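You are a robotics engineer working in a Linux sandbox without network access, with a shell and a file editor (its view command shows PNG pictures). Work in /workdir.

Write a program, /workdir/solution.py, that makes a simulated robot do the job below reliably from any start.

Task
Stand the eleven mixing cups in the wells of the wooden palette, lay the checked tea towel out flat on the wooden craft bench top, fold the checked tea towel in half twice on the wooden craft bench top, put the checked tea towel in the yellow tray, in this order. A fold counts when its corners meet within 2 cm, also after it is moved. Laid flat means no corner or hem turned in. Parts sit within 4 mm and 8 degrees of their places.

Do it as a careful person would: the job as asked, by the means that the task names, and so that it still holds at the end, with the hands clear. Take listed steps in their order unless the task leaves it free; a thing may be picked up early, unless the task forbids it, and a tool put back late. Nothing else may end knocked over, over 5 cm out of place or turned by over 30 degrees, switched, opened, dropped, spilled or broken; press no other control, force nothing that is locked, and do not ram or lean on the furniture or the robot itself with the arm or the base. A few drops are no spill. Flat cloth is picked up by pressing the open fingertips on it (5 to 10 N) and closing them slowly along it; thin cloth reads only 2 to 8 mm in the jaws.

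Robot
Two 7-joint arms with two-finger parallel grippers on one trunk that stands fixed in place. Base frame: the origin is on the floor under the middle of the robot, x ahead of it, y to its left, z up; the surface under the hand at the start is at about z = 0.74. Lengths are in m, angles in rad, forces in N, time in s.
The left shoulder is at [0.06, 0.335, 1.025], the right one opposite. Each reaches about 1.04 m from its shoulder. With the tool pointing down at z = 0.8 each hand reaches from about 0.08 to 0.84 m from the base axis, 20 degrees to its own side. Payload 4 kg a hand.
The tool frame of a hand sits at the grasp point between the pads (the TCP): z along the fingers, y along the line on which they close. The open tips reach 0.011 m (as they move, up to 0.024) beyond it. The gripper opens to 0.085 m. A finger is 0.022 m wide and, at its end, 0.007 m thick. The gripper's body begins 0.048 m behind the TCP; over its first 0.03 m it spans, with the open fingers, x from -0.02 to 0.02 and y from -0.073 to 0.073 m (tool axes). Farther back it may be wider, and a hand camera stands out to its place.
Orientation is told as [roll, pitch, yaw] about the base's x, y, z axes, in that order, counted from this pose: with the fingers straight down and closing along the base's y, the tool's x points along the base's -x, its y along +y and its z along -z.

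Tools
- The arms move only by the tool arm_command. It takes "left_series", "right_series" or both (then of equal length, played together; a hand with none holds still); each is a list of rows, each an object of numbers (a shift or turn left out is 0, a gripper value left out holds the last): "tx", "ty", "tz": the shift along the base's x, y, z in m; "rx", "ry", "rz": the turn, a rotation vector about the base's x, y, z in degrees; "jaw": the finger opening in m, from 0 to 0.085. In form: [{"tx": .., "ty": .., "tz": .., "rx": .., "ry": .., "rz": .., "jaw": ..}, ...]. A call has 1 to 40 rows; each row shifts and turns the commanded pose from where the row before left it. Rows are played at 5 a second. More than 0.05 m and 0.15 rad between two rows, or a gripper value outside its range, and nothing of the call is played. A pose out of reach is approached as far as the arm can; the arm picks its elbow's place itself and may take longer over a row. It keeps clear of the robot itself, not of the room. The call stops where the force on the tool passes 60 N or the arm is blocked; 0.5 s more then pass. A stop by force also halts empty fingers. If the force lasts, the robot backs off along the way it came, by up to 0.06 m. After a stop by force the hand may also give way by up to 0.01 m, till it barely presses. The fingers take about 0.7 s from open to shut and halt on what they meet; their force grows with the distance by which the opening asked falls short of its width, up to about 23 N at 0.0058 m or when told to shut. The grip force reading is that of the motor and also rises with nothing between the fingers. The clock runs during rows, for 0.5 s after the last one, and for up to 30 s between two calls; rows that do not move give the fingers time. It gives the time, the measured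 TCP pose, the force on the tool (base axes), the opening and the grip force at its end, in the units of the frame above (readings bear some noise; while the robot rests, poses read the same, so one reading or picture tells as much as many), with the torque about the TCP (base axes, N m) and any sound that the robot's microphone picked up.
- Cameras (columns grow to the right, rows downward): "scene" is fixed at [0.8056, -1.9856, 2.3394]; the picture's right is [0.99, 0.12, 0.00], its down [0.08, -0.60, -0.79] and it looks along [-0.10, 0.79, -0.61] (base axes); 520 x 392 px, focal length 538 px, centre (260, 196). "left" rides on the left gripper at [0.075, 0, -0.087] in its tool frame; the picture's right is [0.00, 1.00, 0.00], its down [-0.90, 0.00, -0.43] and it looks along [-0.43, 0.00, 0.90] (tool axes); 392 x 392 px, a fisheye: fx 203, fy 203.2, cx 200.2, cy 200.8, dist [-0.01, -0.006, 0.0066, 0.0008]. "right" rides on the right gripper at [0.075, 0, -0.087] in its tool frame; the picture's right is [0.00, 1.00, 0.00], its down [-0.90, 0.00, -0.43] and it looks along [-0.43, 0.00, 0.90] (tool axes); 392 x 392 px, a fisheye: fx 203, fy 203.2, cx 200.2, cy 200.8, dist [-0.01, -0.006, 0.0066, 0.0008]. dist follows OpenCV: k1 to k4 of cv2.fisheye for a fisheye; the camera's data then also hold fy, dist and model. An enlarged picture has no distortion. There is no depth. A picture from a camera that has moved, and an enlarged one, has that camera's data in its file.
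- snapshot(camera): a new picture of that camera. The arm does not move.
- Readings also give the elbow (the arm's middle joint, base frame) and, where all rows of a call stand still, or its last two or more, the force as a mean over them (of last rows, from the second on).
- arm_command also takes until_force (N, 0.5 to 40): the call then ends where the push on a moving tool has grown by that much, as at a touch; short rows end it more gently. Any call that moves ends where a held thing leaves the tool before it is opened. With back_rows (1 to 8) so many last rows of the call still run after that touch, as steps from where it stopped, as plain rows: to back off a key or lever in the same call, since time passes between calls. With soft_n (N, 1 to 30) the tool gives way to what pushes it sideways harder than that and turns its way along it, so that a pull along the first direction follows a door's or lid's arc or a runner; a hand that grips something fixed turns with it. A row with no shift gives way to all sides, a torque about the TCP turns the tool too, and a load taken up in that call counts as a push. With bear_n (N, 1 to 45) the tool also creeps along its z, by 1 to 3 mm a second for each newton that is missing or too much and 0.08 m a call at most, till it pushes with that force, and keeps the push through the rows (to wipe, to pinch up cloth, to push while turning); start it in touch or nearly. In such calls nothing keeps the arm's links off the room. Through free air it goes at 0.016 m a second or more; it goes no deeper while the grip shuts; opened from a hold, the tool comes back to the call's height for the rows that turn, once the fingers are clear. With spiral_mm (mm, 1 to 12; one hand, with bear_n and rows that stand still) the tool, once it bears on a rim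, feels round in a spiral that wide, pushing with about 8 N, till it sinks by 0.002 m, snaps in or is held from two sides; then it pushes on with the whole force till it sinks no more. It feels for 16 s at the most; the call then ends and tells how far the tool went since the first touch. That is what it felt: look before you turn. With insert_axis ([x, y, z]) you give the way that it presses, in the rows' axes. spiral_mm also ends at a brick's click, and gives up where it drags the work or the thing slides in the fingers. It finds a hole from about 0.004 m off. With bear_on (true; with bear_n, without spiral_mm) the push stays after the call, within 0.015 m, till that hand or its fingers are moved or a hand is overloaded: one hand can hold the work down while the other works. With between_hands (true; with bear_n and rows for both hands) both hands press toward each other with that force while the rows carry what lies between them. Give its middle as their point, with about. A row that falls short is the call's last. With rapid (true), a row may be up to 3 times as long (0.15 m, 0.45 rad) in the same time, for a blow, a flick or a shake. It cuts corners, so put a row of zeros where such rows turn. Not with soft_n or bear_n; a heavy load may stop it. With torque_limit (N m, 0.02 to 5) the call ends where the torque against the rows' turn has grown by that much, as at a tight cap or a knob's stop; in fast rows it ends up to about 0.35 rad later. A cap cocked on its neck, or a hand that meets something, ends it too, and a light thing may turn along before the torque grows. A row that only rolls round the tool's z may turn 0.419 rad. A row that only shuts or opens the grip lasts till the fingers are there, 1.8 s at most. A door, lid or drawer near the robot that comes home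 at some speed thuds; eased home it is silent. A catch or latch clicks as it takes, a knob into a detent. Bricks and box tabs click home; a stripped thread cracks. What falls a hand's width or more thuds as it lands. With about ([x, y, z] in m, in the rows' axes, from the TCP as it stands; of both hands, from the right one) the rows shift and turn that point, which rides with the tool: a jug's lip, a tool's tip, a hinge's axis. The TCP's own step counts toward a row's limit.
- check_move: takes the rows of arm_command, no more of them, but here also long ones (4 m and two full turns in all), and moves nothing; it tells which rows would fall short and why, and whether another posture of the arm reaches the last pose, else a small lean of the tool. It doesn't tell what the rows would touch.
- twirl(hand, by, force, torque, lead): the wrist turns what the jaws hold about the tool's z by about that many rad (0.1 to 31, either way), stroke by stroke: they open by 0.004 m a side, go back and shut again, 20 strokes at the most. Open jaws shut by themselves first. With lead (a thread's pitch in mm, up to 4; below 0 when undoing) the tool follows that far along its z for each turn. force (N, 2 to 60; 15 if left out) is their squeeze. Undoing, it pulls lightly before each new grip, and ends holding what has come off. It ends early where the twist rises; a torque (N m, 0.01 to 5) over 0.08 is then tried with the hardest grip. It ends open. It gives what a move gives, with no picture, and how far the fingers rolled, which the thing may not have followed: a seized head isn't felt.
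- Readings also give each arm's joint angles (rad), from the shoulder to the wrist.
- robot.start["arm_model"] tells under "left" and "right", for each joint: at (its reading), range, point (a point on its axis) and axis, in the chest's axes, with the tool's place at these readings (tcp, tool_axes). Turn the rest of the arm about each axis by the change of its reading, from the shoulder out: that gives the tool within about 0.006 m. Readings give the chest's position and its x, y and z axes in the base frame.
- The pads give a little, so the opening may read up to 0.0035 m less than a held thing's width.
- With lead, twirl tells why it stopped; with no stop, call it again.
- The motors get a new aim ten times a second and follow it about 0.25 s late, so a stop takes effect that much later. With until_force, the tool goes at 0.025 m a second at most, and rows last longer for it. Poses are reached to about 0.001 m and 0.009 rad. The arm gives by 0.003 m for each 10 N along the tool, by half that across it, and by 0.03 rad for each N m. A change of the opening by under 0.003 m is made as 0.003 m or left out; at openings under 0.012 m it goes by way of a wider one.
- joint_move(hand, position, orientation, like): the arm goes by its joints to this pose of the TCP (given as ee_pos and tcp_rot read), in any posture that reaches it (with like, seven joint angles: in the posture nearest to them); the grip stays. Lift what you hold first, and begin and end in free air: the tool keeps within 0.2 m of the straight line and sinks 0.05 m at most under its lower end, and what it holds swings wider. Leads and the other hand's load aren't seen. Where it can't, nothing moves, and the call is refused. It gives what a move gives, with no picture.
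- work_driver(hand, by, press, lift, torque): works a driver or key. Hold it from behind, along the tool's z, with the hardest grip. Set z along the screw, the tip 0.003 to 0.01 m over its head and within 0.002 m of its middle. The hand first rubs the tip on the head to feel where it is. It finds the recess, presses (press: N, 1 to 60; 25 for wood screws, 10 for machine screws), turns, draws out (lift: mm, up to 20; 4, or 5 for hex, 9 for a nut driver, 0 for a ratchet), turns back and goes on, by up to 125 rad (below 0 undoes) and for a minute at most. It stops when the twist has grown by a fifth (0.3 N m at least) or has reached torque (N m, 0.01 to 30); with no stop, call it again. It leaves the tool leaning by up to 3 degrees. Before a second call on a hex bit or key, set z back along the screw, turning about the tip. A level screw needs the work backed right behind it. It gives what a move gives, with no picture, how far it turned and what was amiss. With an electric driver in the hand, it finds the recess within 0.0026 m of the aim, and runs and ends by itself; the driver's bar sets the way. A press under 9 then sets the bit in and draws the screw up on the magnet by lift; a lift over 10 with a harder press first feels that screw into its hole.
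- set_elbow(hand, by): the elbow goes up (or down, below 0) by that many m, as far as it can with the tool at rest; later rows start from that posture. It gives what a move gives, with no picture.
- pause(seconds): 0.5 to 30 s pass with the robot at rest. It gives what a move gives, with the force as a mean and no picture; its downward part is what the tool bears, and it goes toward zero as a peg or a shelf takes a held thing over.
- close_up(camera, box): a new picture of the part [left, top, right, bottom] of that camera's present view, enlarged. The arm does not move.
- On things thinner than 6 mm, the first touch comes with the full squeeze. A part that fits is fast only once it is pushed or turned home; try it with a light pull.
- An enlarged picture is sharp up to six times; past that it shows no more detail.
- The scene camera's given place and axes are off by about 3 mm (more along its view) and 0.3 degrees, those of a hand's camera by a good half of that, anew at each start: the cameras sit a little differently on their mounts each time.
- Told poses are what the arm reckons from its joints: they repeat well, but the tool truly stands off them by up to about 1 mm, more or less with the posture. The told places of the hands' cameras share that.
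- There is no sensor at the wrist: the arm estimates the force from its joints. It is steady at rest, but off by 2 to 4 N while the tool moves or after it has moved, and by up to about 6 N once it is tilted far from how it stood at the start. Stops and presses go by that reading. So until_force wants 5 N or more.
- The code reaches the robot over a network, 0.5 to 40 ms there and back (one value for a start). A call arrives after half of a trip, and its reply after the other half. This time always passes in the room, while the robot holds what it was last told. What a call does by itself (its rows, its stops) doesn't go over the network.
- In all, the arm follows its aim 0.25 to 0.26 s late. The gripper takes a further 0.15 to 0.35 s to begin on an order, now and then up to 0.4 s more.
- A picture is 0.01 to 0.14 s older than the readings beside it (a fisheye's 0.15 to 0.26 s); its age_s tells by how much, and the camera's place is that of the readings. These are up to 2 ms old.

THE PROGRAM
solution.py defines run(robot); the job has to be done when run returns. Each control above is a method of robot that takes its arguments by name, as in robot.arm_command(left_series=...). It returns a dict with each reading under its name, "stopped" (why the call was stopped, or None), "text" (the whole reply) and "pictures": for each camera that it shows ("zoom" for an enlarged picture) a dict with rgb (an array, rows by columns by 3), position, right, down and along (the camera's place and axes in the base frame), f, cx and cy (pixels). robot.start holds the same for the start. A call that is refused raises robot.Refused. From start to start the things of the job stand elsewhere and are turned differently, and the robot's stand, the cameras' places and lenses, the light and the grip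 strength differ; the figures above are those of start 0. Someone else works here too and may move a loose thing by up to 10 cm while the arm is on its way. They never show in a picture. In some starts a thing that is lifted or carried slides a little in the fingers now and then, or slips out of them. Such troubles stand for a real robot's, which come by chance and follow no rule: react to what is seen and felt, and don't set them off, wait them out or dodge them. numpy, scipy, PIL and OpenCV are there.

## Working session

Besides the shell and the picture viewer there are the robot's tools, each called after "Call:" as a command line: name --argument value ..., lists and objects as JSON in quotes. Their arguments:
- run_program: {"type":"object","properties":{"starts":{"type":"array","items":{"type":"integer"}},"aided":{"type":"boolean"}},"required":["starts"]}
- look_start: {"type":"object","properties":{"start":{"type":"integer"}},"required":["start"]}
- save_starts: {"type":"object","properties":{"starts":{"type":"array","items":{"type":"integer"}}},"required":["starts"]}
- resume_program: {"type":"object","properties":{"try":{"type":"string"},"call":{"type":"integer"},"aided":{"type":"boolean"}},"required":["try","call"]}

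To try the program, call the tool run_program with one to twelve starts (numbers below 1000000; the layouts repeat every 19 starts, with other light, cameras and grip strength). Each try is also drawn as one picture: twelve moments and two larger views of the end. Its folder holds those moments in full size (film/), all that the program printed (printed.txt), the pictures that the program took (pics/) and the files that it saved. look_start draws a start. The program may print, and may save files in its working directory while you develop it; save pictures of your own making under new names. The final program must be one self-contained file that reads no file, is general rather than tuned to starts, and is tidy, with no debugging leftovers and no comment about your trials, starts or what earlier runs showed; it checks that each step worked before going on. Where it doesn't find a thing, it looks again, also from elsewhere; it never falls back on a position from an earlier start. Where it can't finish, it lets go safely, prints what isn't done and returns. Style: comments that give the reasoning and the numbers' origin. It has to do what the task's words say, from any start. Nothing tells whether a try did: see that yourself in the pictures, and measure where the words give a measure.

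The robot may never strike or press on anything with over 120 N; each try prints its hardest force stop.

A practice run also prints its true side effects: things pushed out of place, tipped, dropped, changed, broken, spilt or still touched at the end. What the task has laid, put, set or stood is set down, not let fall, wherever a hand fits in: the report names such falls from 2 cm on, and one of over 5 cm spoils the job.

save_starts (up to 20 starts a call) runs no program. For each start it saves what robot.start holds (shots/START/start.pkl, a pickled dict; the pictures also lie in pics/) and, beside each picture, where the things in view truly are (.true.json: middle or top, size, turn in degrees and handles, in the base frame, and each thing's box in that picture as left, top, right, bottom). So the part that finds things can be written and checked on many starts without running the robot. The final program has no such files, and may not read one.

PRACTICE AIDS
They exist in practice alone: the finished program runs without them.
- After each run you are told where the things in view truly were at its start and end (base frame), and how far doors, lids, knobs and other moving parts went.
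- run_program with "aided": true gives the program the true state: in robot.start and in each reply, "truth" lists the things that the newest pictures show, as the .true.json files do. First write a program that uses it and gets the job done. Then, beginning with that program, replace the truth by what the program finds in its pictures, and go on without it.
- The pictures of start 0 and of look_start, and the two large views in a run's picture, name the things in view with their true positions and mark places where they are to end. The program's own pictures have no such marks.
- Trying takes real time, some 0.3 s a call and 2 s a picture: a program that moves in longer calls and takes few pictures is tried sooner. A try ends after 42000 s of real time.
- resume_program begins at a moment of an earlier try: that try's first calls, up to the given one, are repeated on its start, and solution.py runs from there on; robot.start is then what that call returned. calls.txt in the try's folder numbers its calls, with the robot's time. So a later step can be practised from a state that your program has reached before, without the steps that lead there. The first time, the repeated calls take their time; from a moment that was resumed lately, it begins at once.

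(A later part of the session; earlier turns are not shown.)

View /workdir/view/m.jpg

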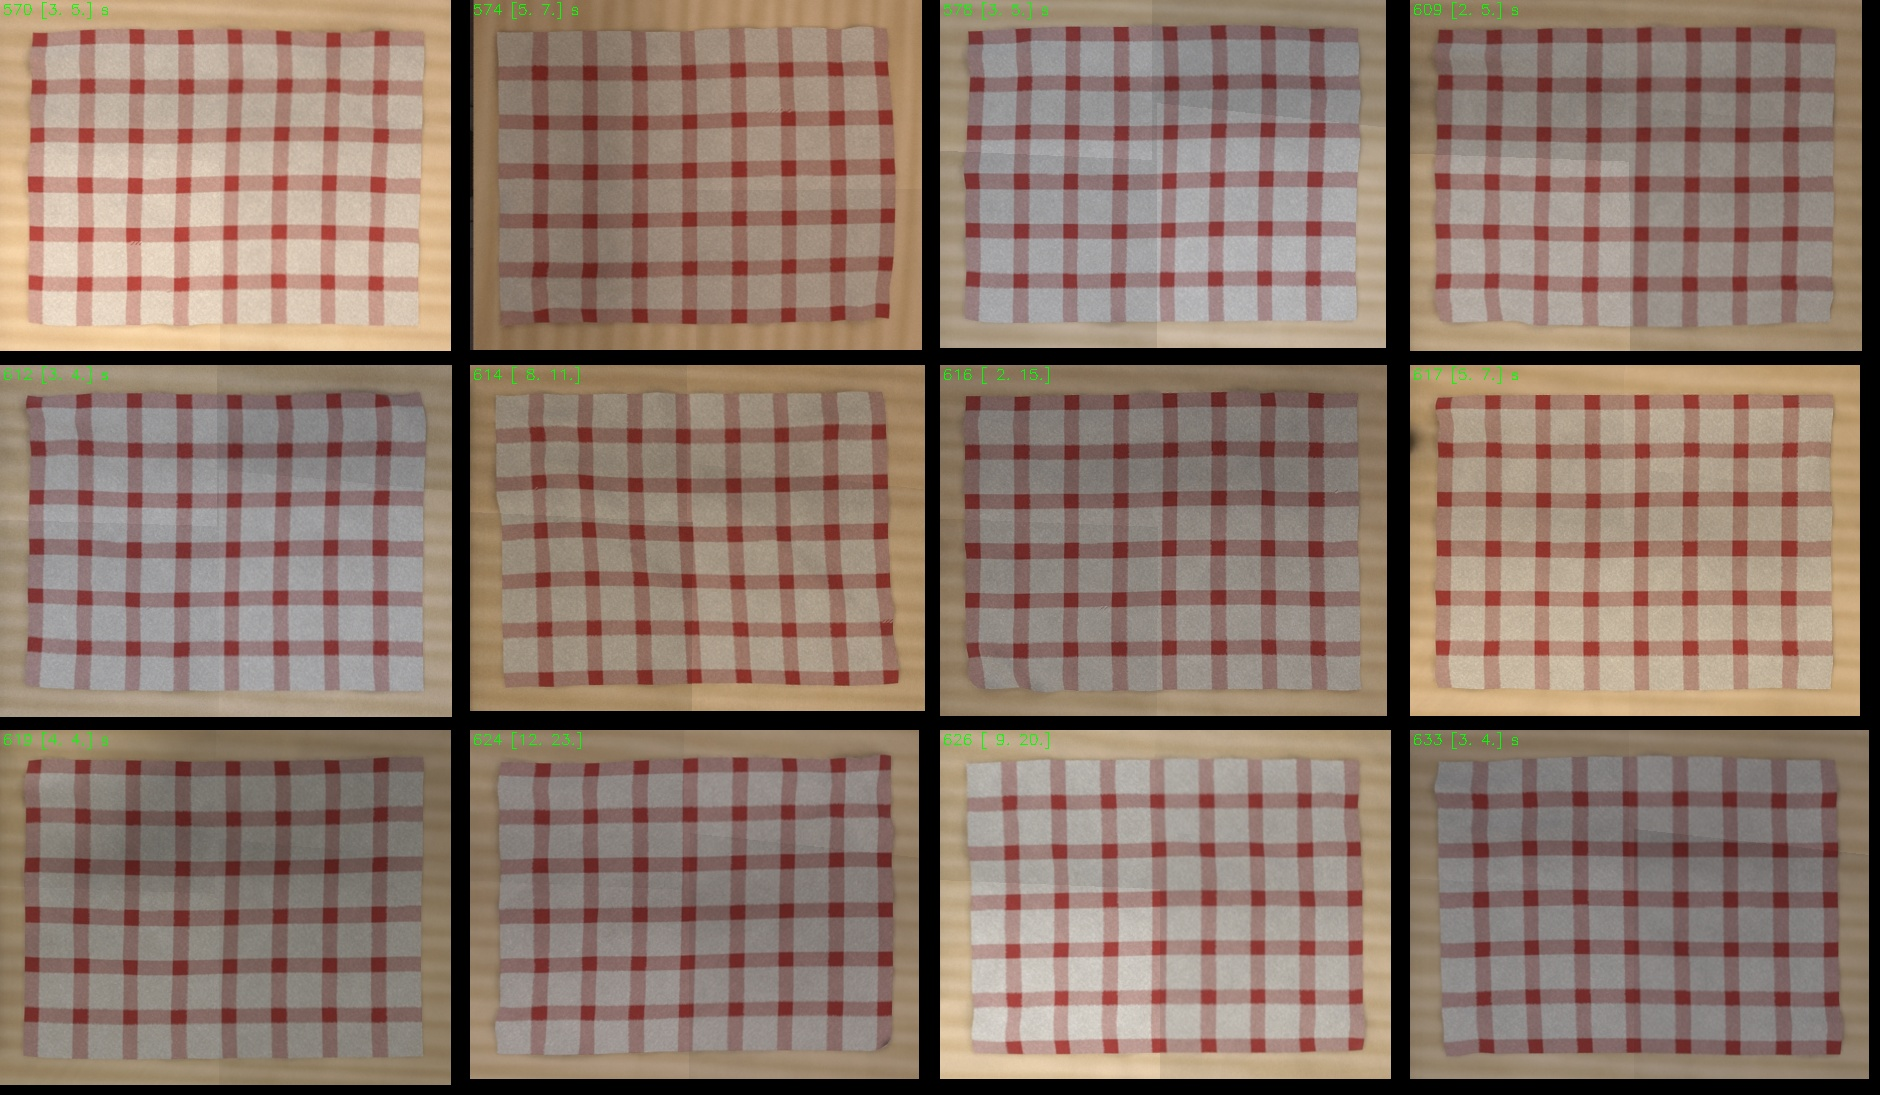

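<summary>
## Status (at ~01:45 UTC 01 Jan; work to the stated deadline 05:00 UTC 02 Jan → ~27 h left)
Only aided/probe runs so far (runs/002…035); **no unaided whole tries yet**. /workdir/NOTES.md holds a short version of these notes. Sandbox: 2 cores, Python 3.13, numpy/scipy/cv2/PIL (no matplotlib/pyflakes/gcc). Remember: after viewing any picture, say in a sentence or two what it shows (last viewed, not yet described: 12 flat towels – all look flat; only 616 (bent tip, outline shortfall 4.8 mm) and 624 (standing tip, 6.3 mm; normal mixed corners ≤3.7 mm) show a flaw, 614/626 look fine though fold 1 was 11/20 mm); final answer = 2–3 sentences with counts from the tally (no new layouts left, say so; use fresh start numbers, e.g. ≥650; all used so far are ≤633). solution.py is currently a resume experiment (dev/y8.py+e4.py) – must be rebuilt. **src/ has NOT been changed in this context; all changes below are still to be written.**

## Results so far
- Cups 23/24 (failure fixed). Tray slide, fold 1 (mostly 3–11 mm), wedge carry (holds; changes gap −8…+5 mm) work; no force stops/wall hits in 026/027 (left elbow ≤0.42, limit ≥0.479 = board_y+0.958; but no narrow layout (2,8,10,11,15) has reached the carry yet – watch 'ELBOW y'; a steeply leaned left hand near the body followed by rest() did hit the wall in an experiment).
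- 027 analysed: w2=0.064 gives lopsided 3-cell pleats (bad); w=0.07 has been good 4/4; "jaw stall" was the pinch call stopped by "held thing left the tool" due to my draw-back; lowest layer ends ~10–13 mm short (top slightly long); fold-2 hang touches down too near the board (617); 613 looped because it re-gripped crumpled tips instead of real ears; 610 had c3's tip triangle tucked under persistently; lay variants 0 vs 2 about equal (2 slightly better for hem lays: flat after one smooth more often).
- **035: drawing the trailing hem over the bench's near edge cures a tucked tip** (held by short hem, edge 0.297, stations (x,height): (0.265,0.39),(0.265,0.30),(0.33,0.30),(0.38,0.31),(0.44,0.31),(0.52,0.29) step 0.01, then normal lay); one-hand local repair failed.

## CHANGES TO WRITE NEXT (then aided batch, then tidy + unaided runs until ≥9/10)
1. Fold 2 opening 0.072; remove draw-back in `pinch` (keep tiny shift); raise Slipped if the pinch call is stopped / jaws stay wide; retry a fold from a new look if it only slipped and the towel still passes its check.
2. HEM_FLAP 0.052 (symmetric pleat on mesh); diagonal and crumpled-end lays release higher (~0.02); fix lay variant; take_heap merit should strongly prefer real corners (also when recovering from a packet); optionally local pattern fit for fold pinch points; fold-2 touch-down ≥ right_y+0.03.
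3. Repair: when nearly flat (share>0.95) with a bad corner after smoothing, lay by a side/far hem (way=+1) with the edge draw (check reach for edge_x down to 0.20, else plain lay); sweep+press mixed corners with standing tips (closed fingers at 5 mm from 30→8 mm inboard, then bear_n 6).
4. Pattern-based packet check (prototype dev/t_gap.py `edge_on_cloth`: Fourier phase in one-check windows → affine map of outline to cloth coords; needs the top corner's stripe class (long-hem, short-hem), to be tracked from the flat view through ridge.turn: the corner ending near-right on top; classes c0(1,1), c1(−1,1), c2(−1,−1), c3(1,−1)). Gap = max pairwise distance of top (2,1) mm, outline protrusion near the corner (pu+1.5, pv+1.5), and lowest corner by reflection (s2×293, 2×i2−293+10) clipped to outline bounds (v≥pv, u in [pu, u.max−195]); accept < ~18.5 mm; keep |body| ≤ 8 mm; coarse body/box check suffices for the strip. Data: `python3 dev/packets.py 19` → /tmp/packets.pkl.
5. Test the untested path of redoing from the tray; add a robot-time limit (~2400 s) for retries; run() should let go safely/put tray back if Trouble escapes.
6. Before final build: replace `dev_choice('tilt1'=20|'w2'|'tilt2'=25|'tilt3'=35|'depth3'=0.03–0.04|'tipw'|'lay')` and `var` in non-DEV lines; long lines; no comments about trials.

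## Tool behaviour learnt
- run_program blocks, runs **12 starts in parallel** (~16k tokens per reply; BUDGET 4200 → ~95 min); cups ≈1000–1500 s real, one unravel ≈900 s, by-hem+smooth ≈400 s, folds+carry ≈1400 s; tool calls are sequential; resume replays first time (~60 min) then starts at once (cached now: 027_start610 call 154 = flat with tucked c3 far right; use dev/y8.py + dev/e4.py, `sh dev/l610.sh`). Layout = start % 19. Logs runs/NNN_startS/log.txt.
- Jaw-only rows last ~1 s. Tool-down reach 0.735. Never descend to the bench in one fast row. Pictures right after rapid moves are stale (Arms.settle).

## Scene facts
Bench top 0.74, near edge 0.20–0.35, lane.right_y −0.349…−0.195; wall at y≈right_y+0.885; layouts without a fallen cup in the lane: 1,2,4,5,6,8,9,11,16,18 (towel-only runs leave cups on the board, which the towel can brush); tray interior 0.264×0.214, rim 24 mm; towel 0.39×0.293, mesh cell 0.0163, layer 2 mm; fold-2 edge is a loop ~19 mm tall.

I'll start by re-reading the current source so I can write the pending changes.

```bash
cd /workdir && wc -l src/*.py && ls dev runs
```

```text
   76 src/p0_head.py
  239 src/p1_arms.py
  158 src/p2_views.py
  139 src/p3_bench.py
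  188 src/p4_cups_seen.py
  262 src/p5_cups_job.py
  205 src/p6_towel_seen.py
  373 src/p7_towel_hands.py
  288 src/p8_towel_job.py
   92 src/p9_run.py
 2020 total
dev:
after_flat.py
boards.py
brief.py
build.py
cfg.sh
corners.py
creases.py
e1.py
e2.py
e3.py
e4.py
ed.py
flow.py
gaps.py
hang1.py
hooks.py
kin.py
l610.sh
last.sh
mock.py
mont.py
packets.py
pick.sh
sol.py
summ.py
t_corner.py
t_cup.py
t_deep.py
t_elbow.py
t_flat.py
t_gap.py
t_pat.py
t_ridge.py
t_spots.py
t_sv.py
tips.py
vis.py
x1.py
x2.py
x3.py
x4.py
x_base.py
y1.py
y2.py
y3.py
y4.py
y5.py
y6.py
y7.py
y8.py
z1.py
z2.py

runs:
002_start0
003_start0
004_start17
004_start2
004_start3
004_start5
005_start14
005_start16
005_start18
005_start2
005_start5
005_start9
006_start18
007_start0
007_start13
007_start18
007_start8
008_start1
008_start13
008_start18
008_start20
008_start25
008_start26
008_start32
008_start35
008_start40
008_start43
008_start6
008_start8
009_start0
009_start1
009_start10
009_start11
009_start2
009_start3
009_start4
009_start5
009_start6
009_start7
009_start8
009_start9
010_start0
010_start1
010_start10
010_start11
010_start12
010_start2
010_start3
010_start4
010_start5
010_start7
010_start8
010_start9
011_start6
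012_start101
012_start123
012_start144
012_start165
012_start185
012_start205
012_start21
012_start225
012_start245
012_start39
012_start61
012_start81
013_start81
014_start81
015_start81
016_start311
016_start331
016_start346
016_start372
016_start392
016_start412
016_start432
016_start452
016_start472
016_start492
016_start512
016_start513
017_start0
017_start19
017_start38
017_start57
018_start452
019_start81
020_start81
021_start81
022_start81
023_start81
024_start81
025_start81
026_start570
026_start572
026_start573
026_start574
026_start576
026_start578
026_start580
026_start581
026_start583
026_start585
026_start587
026_start588
027_start588
027_start609
027_start610
027_start612
027_start613
027_start614
027_start616
027_start617
027_start619
027_start624
027_start626
027_start633
028_start610
029_start610
030_start610
031_start610
032_start610
033_start610
034_start610
035_start610
```

```bash
cd /workdir && cat src/p7*.py
```

```text
# ----------------------------------------------------------------------------------------
# Handling the towel
# ----------------------------------------------------------------------------------------

PINCH_FORCE = 9       # the upper end of the 5 to 10 N that flat cloth wants
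PLEAT_OPENING = 0.04  # a narrower pinch raises too little cloth, a wider one bunches it
CORNER_INSET = 0.035  # a corner pinched within 2.5 cm of its point may stay creased for good
LEAST_SPAN = 0.21     # at 0.185 m the two cameras touch
LEAST_CLEARANCE = 0.015
HEM_FLAP = 0.049      # from the hem to the inner finger; the outer one is just on the cloth


@dataclass
class Lane:
    """The free strip of bench between the board and the tray."""
    edge_x: float
    right_y: float
    tray: Rectangle

    @property
    def left_y(self):
        return self.tray.corners[:, 1].min()

    @property
    def middle(self):
        return np.array([self.place(TOWEL_LENGTH)[0], (self.right_y + self.left_y) / 2])

    def place(self, depth):
        """Where the flat towel's centre belongs if it measures `depth` along x: clear of the
        bench's edge and the robot, within reach of upright hands, and next to the board."""
        spare = (TOWEL_LENGTH - depth) / 4
        return np.array([max(self.edge_x + 0.025, 0.36) + spare + depth / 2,
                         self.right_y + 0.04 + TOWEL_LENGTH / 2])

    def has_room(self, point):
        """Whether a finger can come down here, on the bench or in the tray."""
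        in_lane = self.right_y + 0.01 < point[1] < self.left_y + 0.1 and point[0] > self.edge_x + 0.008
        from_tray = self.tray.outside(point)
        return from_tray < -0.018 or (in_lane and from_tray > 0.015)


@dataclass
class Grip:
    """Where a hand pinches up a pleat."""
    hand: str
    point: np.ndarray
    along: np.ndarray   # the pleat's direction; the cloth hangs straight if it faces the other hand
    inward: np.ndarray  # from the hem into the cloth; zero where there is no hem to go by
    opening: float
    flap: float = 0.0   # the cloth between the hem and the inner finger
    heading: float = None  # if the hand is to keep it; else it turns to face the other hand
    lean: int = 0       # towards the heading, as far as the reach allows
    top: float = 0.0    # how high the cloth may be piled there
    travel: tuple = (0.0, 0.0)  # how far it is to slide, for which it needs reach too

    @classmethod
    def on_hem(cls, hand, hem_point, along, cloth_point, opening, flap):
        """One finger behind the other as seen from the hem."""
        inward = np.sign(cross(along, cloth_point - hem_point)) * direction(bearing(along) + 90)
        return cls(hand, hem_point + (flap - opening / 2) * inward, along, inward, opening, flap)

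    @classmethod
    def on_tip(cls, hand, tip, inward, depth=0.055, opening=0.055):
        """Crosswise, this far in from a tip. Wide open, it takes hold of any number of layers."""
        return cls(hand, tip.point + depth * inward, inward, np.zeros(2), opening, top=0.1 * depth)

    @classmethod
    def on_corner(cls, hand, corner, inset):
        if not corner.real:
            return cls.on_tip(hand, corner, corner.inward, 0.05)
        along, across = corner.hems
        return cls.on_hem(hand, corner.point + inset * along, along, corner.point + across,
                          PLEAT_OPENING, HEM_FLAP)

    def fingers(self):
        """Where the two open tips come down."""
        out = (self.opening + FINGER_THICKNESS) / 2 * direction(bearing(self.along) + 90)
        return self.point + [out, -out]

    def headings(self):
        """The heading for pinching, and the one that turns the pleat to the other hand. The
        camera goes on the inner side unless the wrist's range of 175 degrees forbids it."""
        if self.heading is not None:
            return self.heading, self.heading
        for flip in (0, 180):
            facing = (flip - 90) * SIDE[self.hand]
            heading = wrap(bearing(self.along) + flip, facing)
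            if abs(heading - azimuth(self.hand, self.point)) < 155:
                break
        return heading, facing

    def pose(self, height):
        """With the open tips this high over the bench. Both tips must press alike, so the hand
        may lean only about the line on which they close."""
        heading = self.headings()[0]
        for lean in sorted(range(-30, 35, 5), key=lambda lean: abs(lean - self.lean)):
            z = BENCH_Z + height + FINGER_WIDTH / 2 * abs(direction(lean)[1])
            pose = tool_pose(at_height(self.point, z), heading, lean, offset=(0, 0, tip_length(self.opening)))
            if in_reach(self.hand, pose) and in_reach(self.hand, shifted(pose, *self.travel)):
                return pose
        raise Trouble(f"the {self.hand} hand cannot pinch at {np.round(self.point, 2)}")


class Ridge:
    """A pleat right across the towel, which both hands move as one piece and lay along a way."""

    def __init__(self, grips, way):
        self.grips, self.way = grips, way
        self.middle = (grips[0].point + grips[1].point) / 2
        # It turns square to the way; in doubt so that the left hand comes to the left.
        angle = wrap(bearing(grips[0].point - grips[1].point), 90)
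        self.turn = wrap(bearing(way) + 90, 90 + 0.7 * (angle - 90), 180) - angle

    def pose(self, grip, middle, height, tilt=0.0, turned=1.0):
        """At a station: the middle between the fingertips, their height, how far the crest is
        tilted forwards, and how much of the turn is made."""
        turn = Rotation.from_euler("z", turned * self.turn, degrees=True)
        roll = Rotation.from_rotvec(tilt * np.cross(UP, at_height(self.way, 0)), degrees=True)
        axes = (roll * turn).as_matrix() @ tool_axes(tool_pose(np.zeros(3), grip.heading, grip.lean))
        corner = FINGER_WIDTH / 2 * abs(axes[2, 0])
        tip = at_height(middle, BENCH_Z + height + corner) + turn.apply(at_height(grip.point - self.middle, 0))
        return pose_of(tip - axes @ SHUT_TIP, axes, grip.heading + turned * self.turn)

    def paths(self, stations):
        return {grip.hand: [self.pose(grip, *station) for station in stations] for grip in self.grips}

    def can_follow(self, stations):
        """The last joint ends at 175 degrees, and it must spin where the wrist is nearly straight."""
        for station in stations:
            poses = {grip.hand: self.pose(grip, *station) for grip in self.grips}
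            bends, twists = np.transpose([wrist_angles(hand, pose) for hand, pose in poses.items()])
            if bends.min() < 10 or np.abs(twists).max() > 155 or clearance(poses) < LEAST_CLEARANCE \
                    or not all(in_reach(hand, pose) for hand, pose in poses.items()):
                return False
        return True


class ClothHands:
    """What the hands can do with the towel."""

    def __init__(self, eyes, lane):
        self.eyes, self.arms, self.lane = eyes, eyes.arms, lane
        self.held = {}
        self.track = lane.middle[1]  # the y between the hands while they hold the towel spread
        self.drawn = None  # the way in which it was drawn out, if one hand put it down last

    def rest(self, hand):
        self.arms.move({hand: resting_pose(hand, -90 * SIDE[hand])}, rapid=True)

    def look(self, spot=None, height=0.43, z=CLOTH_Z):
        """A sharp top view of the whole towel, which is searched for if it is not at the spot.
        The right camera is the calibrated one, but only the left one gets over the tray."""
        lane = self.lane
        search = [lane.middle, lane.tray.centre, lane.middle - [0, 0.3], lane.middle + [0.2, 0]]
        spot = search.pop(0) if spot is None else spot
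        for centred in (False, True):
            view = None
            while view is None:
                hand = "left" if spot[1] > lane.left_y - 0.05 else "right"
                hand = OTHER[hand] if hand in self.held else hand
                poses = {hand: viewing_pose(hand, spot, height, -90 * SIDE[hand])}
                if not self.held:
                    poses[OTHER[hand]] = resting_pose(OTHER[hand], 90 * SIDE[hand])
                self.arms.move(poses, jaw=JAW_MAX, rapid=True)
                pictures = [self.eyes.snapshot(hand)]
                try:
                    view = TowelView(pictures, (lane.edge_x - 0.02, spot[1] - 0.4),
                                     (1.0, spot[1] + 0.4), lane.edge_x)
                except OutOfSight:
                    if self.held or not search:
                        raise
                    spot = search.pop(0)
            low, high = view.edge.min(axis=0) - 0.025, view.edge.max(axis=0) + 0.025
            if self.held or centred or not view.cut_off.any():
                break
            spot = (low + high + view.edge[view.cut_off].mean(axis=0)) / 3
        pictures += self.eyes.tiles(hand, low, high, z)
        view = TowelView(pictures, low, high, lane.edge_x, z)
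        dev_towel(view, pictures, lane)  # DEV
        return view

    def can_pinch(self, grips, onward=None):
        """Whether the hands can take these grips, and go on along paths."""
        try:
            paths = {grip.hand: [grip.pose(0.09), grip.pose(0.0)] for grip in grips}
        except Trouble:
            return False
        poses = {hand: self.arms.aim[hand] for hand in self.held}
        poses.update({hand: path[-1] for hand, path in paths.items()})
        if len(poses) == 2 and clearance(poses) < LEAST_CLEARANCE:
            return False
        for hand, path in (onward or {}).items():
            paths[hand] += path
        fingers = np.vstack([grip.fingers() for grip in grips])
        return all(map(self.lane.has_room, fingers)) and self.arms.can_move(paths)

    def approach(self, grips):
        self.arms.move({grip.hand: grip.pose(0.09) for grip in grips}, rapid=True,
                       jaw={grip.hand: grip.opening for grip in grips})
        self.arms.move({grip.hand: [grip.pose(grip.top + height) for height in (0.025, 0.012, 0.005)]
                        for grip in grips})

    def slide(self, grips, *shifts):
        """Press the open tips on the cloth and slide it: it clings to them better than to the
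        bench. Each of the shifts holds one vector for each grip, counted from its start."""
        self.approach(grips)
        hands = [grip.hand for grip in grips]
        self.arms.set_jaws(hands, *[grips[0].opening] * 3, bear_n=6)
        self.arms.move({hand: [shifted(self.arms.aim[hand], *shift) for shift in path]
                        for hand, *path in zip(hands, *shifts)}, step=0.015, bear_n=6)
        log('slid', [self.arms.force(h) for h in hands])  # DEV
        self.arms.shift(hands, z=0.08)

    def pinch(self, grips):
        """Press the open tips on the cloth and shut them slowly. The hand moves inward as
        they shut, so that the inner finger stands still and pins the towel where it lies."""
        arms = self.arms
        self.approach(grips)
        steps = round(max(grip.opening for grip in grips) / 0.005)
        pressing = 6 + round(max(grip.top for grip in grips) / 0.003)  # it creeps 3 mm a row
        series = {}
        for grip in grips:
            widths = np.linspace(grip.opening, 0, steps + 1)
            # Wide jaws lengthen faster than the hand gives way, so it draws back by most of that.
            # And a row without any shift would wait a second for the fingers.
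            back = np.maximum(0.7 * np.diff(tip_length(widths)) - 0.0002, 0) - 0.0001
            shifts = at_height(grip.inward, 0) * grip.opening / 2 / steps \
                - np.outer(back, tool_axes(arms.aim[grip.hand])[:, 2])
            closing = [dict(zip(ROW_KEYS, shift), jaw=width)
                       for width, shift in zip(widths[1:].tolist(), shifts.tolist())]
            series[f"{grip.hand}_series"] = [{"jaw": grip.opening}] * pressing + closing + [{"jaw": 0}] * 3
        arms.call("arm_command", **series, bear_n=PINCH_FORCE)
        for grip in grips:
            arms.resync(grip.hand)
            self.held[grip.hand] = grip
        log('pinched', [(g.hand, g.point, arms.opening(g.hand), arms.force(g.hand), arms.aim[g.hand][2]) for g in grips])  # DEV
        self.check_hold(0.0013)
        arms.shift([grip.hand for grip in grips], z=0.02, step=0.011)
        log('  lifted', [arms.opening(g.hand) for g in grips])  # DEV
        self.check_hold(0.0013)
        self.drawn = np.zeros(2)

    def check_hold(self, least=0.0005):
        """A full pleat keeps the jaws 1.5 mm or more apart; empty, they read 0."""
        for hand in self.held:
            if self.arms.opening(hand) < least:
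                raise Slipped(f"the {hand} hand holds no cloth")

    def let_go(self, hands):
        hands = list(hands)
        self.arms.set_jaws(hands, 0.055)
        for hand in hands:
            self.held.pop(hand, None)
        self.arms.shift(hands, z=0.08, step=0.025)

    def holding_pose(self, hand, xy, height):
        return reaching_pose(hand, at_height(xy, BENCH_Z + height), self.held[hand].headings()[1], SHUT_TIP)

    def side_by_side(self, span, *stations):
        """Paths of both hands, a span apart, through stations given as (x, height)."""
        return {hand: [self.holding_pose(hand, (x, self.track + SIDE[hand] * span / 2), height)
                       for x, height in stations] for hand in HANDS}

    def plan_ridge(self, ends, opening, way, stations):
        """How to hold a ridge at its two ends: with the hands as upright as they can be if they
        are to take it through the stations without touching each other."""
        for leans in sorted(itertools.product(range(0, 40, 10), repeat=2), key=np.linalg.norm):
            for order, flips in itertools.product((1, -1), itertools.product((1, -1), repeat=2)):
                grips = []
                for hand, point, lean, flip in zip(HANDS, ends[::order], leans, flips):
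                    along = flip * unit(np.mean(ends, axis=0) - point)
                    heading = wrap(bearing(along), azimuth(hand, point))
                    grips.append(Grip(hand, point, along, np.zeros(2), opening, heading=heading, lean=flip * lean))
                ridge = Ridge(grips, way)
                if ridge.can_follow([(ridge.middle, 0, 0, 0), *stations]) \
                        and self.can_pinch(grips, ridge.paths(stations)):
                    log('  ridge', [(g.hand, g.point, round(g.heading), g.lean) for g in grips])  # DEV
                    return ridge
        raise Trouble("the two hands find no room on the towel")

    def clamp(self, ridge, stations):
        """Take a fold by its faces. The stations lead from above it down to the bench in front
        of it, on till it lies between the fingers, and on while they shut."""
        arms, opening = self.arms, ridge.grips[0].opening
        arms.move(ridge.paths(stations[:1]), jaw=opening, rapid=True)
        arms.move(ridge.paths(stations[1:-2]), step=0.008)
        hand_shot(arms, 'left', 'in', (110, 150, 290, 330)); log_towel('in')  # DEV
        for station, width in zip(stations[-2:], (0.6 * opening, 0.2 * opening)):
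            arms.move(ridge.paths([station]), jaw=width)
        arms.set_jaws(HANDS, 0, 0)
        self.held = {grip.hand: grip for grip in ridge.grips}
        hand_shot(arms, 'left', 'shut', (110, 150, 290, 330)); log('clamped', [(arms.opening(h), arms.force(h)) for h in HANDS]); log_towel('shut')  # DEV
        self.check_hold(0.0013)

    def carry(self, ridge, stations):
        self.arms.move(ridge.paths(stations), step=0.02)
        log('  tips', [self.tip(h) for h in self.held], [self.arms.opening(h) for h in self.held]); log_towel('carried')  # DEV
        self.check_hold()

    def leave(self, ridge):
        """Open the jaws a little and draw them off forwards, so that the ridge tips over that way."""
        self.arms.set_jaws(HANDS, 0.03)
        self.held.clear()
        self.arms.move({hand: [shifted(self.arms.aim[hand], *ahead * ridge.way, up)
                               for ahead, up in ((0.04, 0.025), (0.06, 0.09))] for hand in HANDS}, step=0.015)

    def tip(self, hand):
        pose = self.arms.pose(hand)
        return pose[:3] + tool_axes(pose) @ SHUT_TIP

    def span(self):
        return np.linalg.norm(self.tip("left") - self.tip("right"))

    def diagonal(self, hand):
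        """The far and the near end of a hand's longest way across the lane."""
        side, y = SIDE[hand], self.lane.middle[1]
        return np.array([[0.74, y - 0.13 * side], [max(self.lane.edge_x + 0.03, 0.33), y + 0.22 * side]])

    def trail(self, hand):
        """Let the towel hang from one hand, so that a corner is lowest, and draw it across the
        lane on a shallow slope: friction rolls that corner out flat. Returns the way drawn."""
        start, end = self.diagonal(hand)
        clear = TOWEL_DIAGONAL + 0.01
        self.arms.move({hand: [self.holding_pose(hand, self.lane.middle, 0.3),
                               self.holding_pose(hand, start, clear)]})
        log_towel('hang')  # DEV
        self.arms.move({hand: [self.holding_pose(hand, start, clear - 0.06),
                               self.holding_pose(hand, (start + end) / 2, 0.28),
                               self.holding_pose(hand, end, 0.13)]}, step=0.035)
        self.check_hold()
        return start, end

    def put_down(self, hand):
        """Draw the towel out on the bench at its full length, and let go."""
        far, near = self.diagonal(hand)
        self.arms.move({hand: [self.holding_pose(hand, near, 0.34),
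                               self.holding_pose(hand, far + 0.1 * (near - far), 0.03)]})
        self.let_go([hand])
        self.drawn = unit(far - near)

    def hang(self, way, span):
        """Lift the towel clear with both hands, at the place from which it will be laid. The
        hands swing into line about their middle, so that they keep their distance."""
        middle = self.lane.middle[0]
        top = (middle - 0.24 if way > 0 else middle + 0.27, TOWEL_LENGTH)
        paths = self.side_by_side(span, (middle, 0.25), top)
        halfway = {hand: (self.arms.aim[hand] + paths[hand][0]) / 2 for hand in HANDS}
        apart = (halfway["left"] - halfway["right"])[:3]
        for hand in HANDS:
            paths[hand].insert(0, shifted(halfway[hand], *SIDE[hand] * (span * unit(apart) - apart) / 2))
        self.arms.move(paths)
        self.check_hold()

    def stretch(self, way):
        """Hang the towel and draw it taut; returns a span at which it is just slack again."""
        self.hang(way, max(self.span() - 0.015, LEAST_SPAN))
        more = (TOWEL_DIAGONAL - self.span()) / 2
        self.arms.move({hand: self.holding_pose(hand, self.tip(hand)[:2] + [0, SIDE[hand] * more], TOWEL_LENGTH)
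                        for hand in HANDS}, step=0.005, until_force=6)
        log('  stretched', self.span(), self.arms.force('left'), self.arms.force('right')); log_towel()  # DEV
        self.check_hold()
        return max(self.span() - 0.012, LEAST_SPAN)

    def lay(self, way, span, depth, end):
        """Lay down the towel, which hangs `depth` low, while the hands move to x = `end`: away
        from the robot (way 1) or towards it (way -1)."""
        start = self.tip("left")[0]
        var = dev_choice('lay')  # DEV
        last = [(end - way * 0.03, 0.025), (end, 0.009)] if var == 0 else [(end + way * 0.02, 0.028), (end + way * 0.01, 0.012), (end - way * 0.008, 0.004)]
        self.arms.move(self.side_by_side(span, (start, depth - 0.02), *last), step=0.03)
        log_towel('laid')  # DEV
        self.check_hold()
        self.let_go(HANDS)
```

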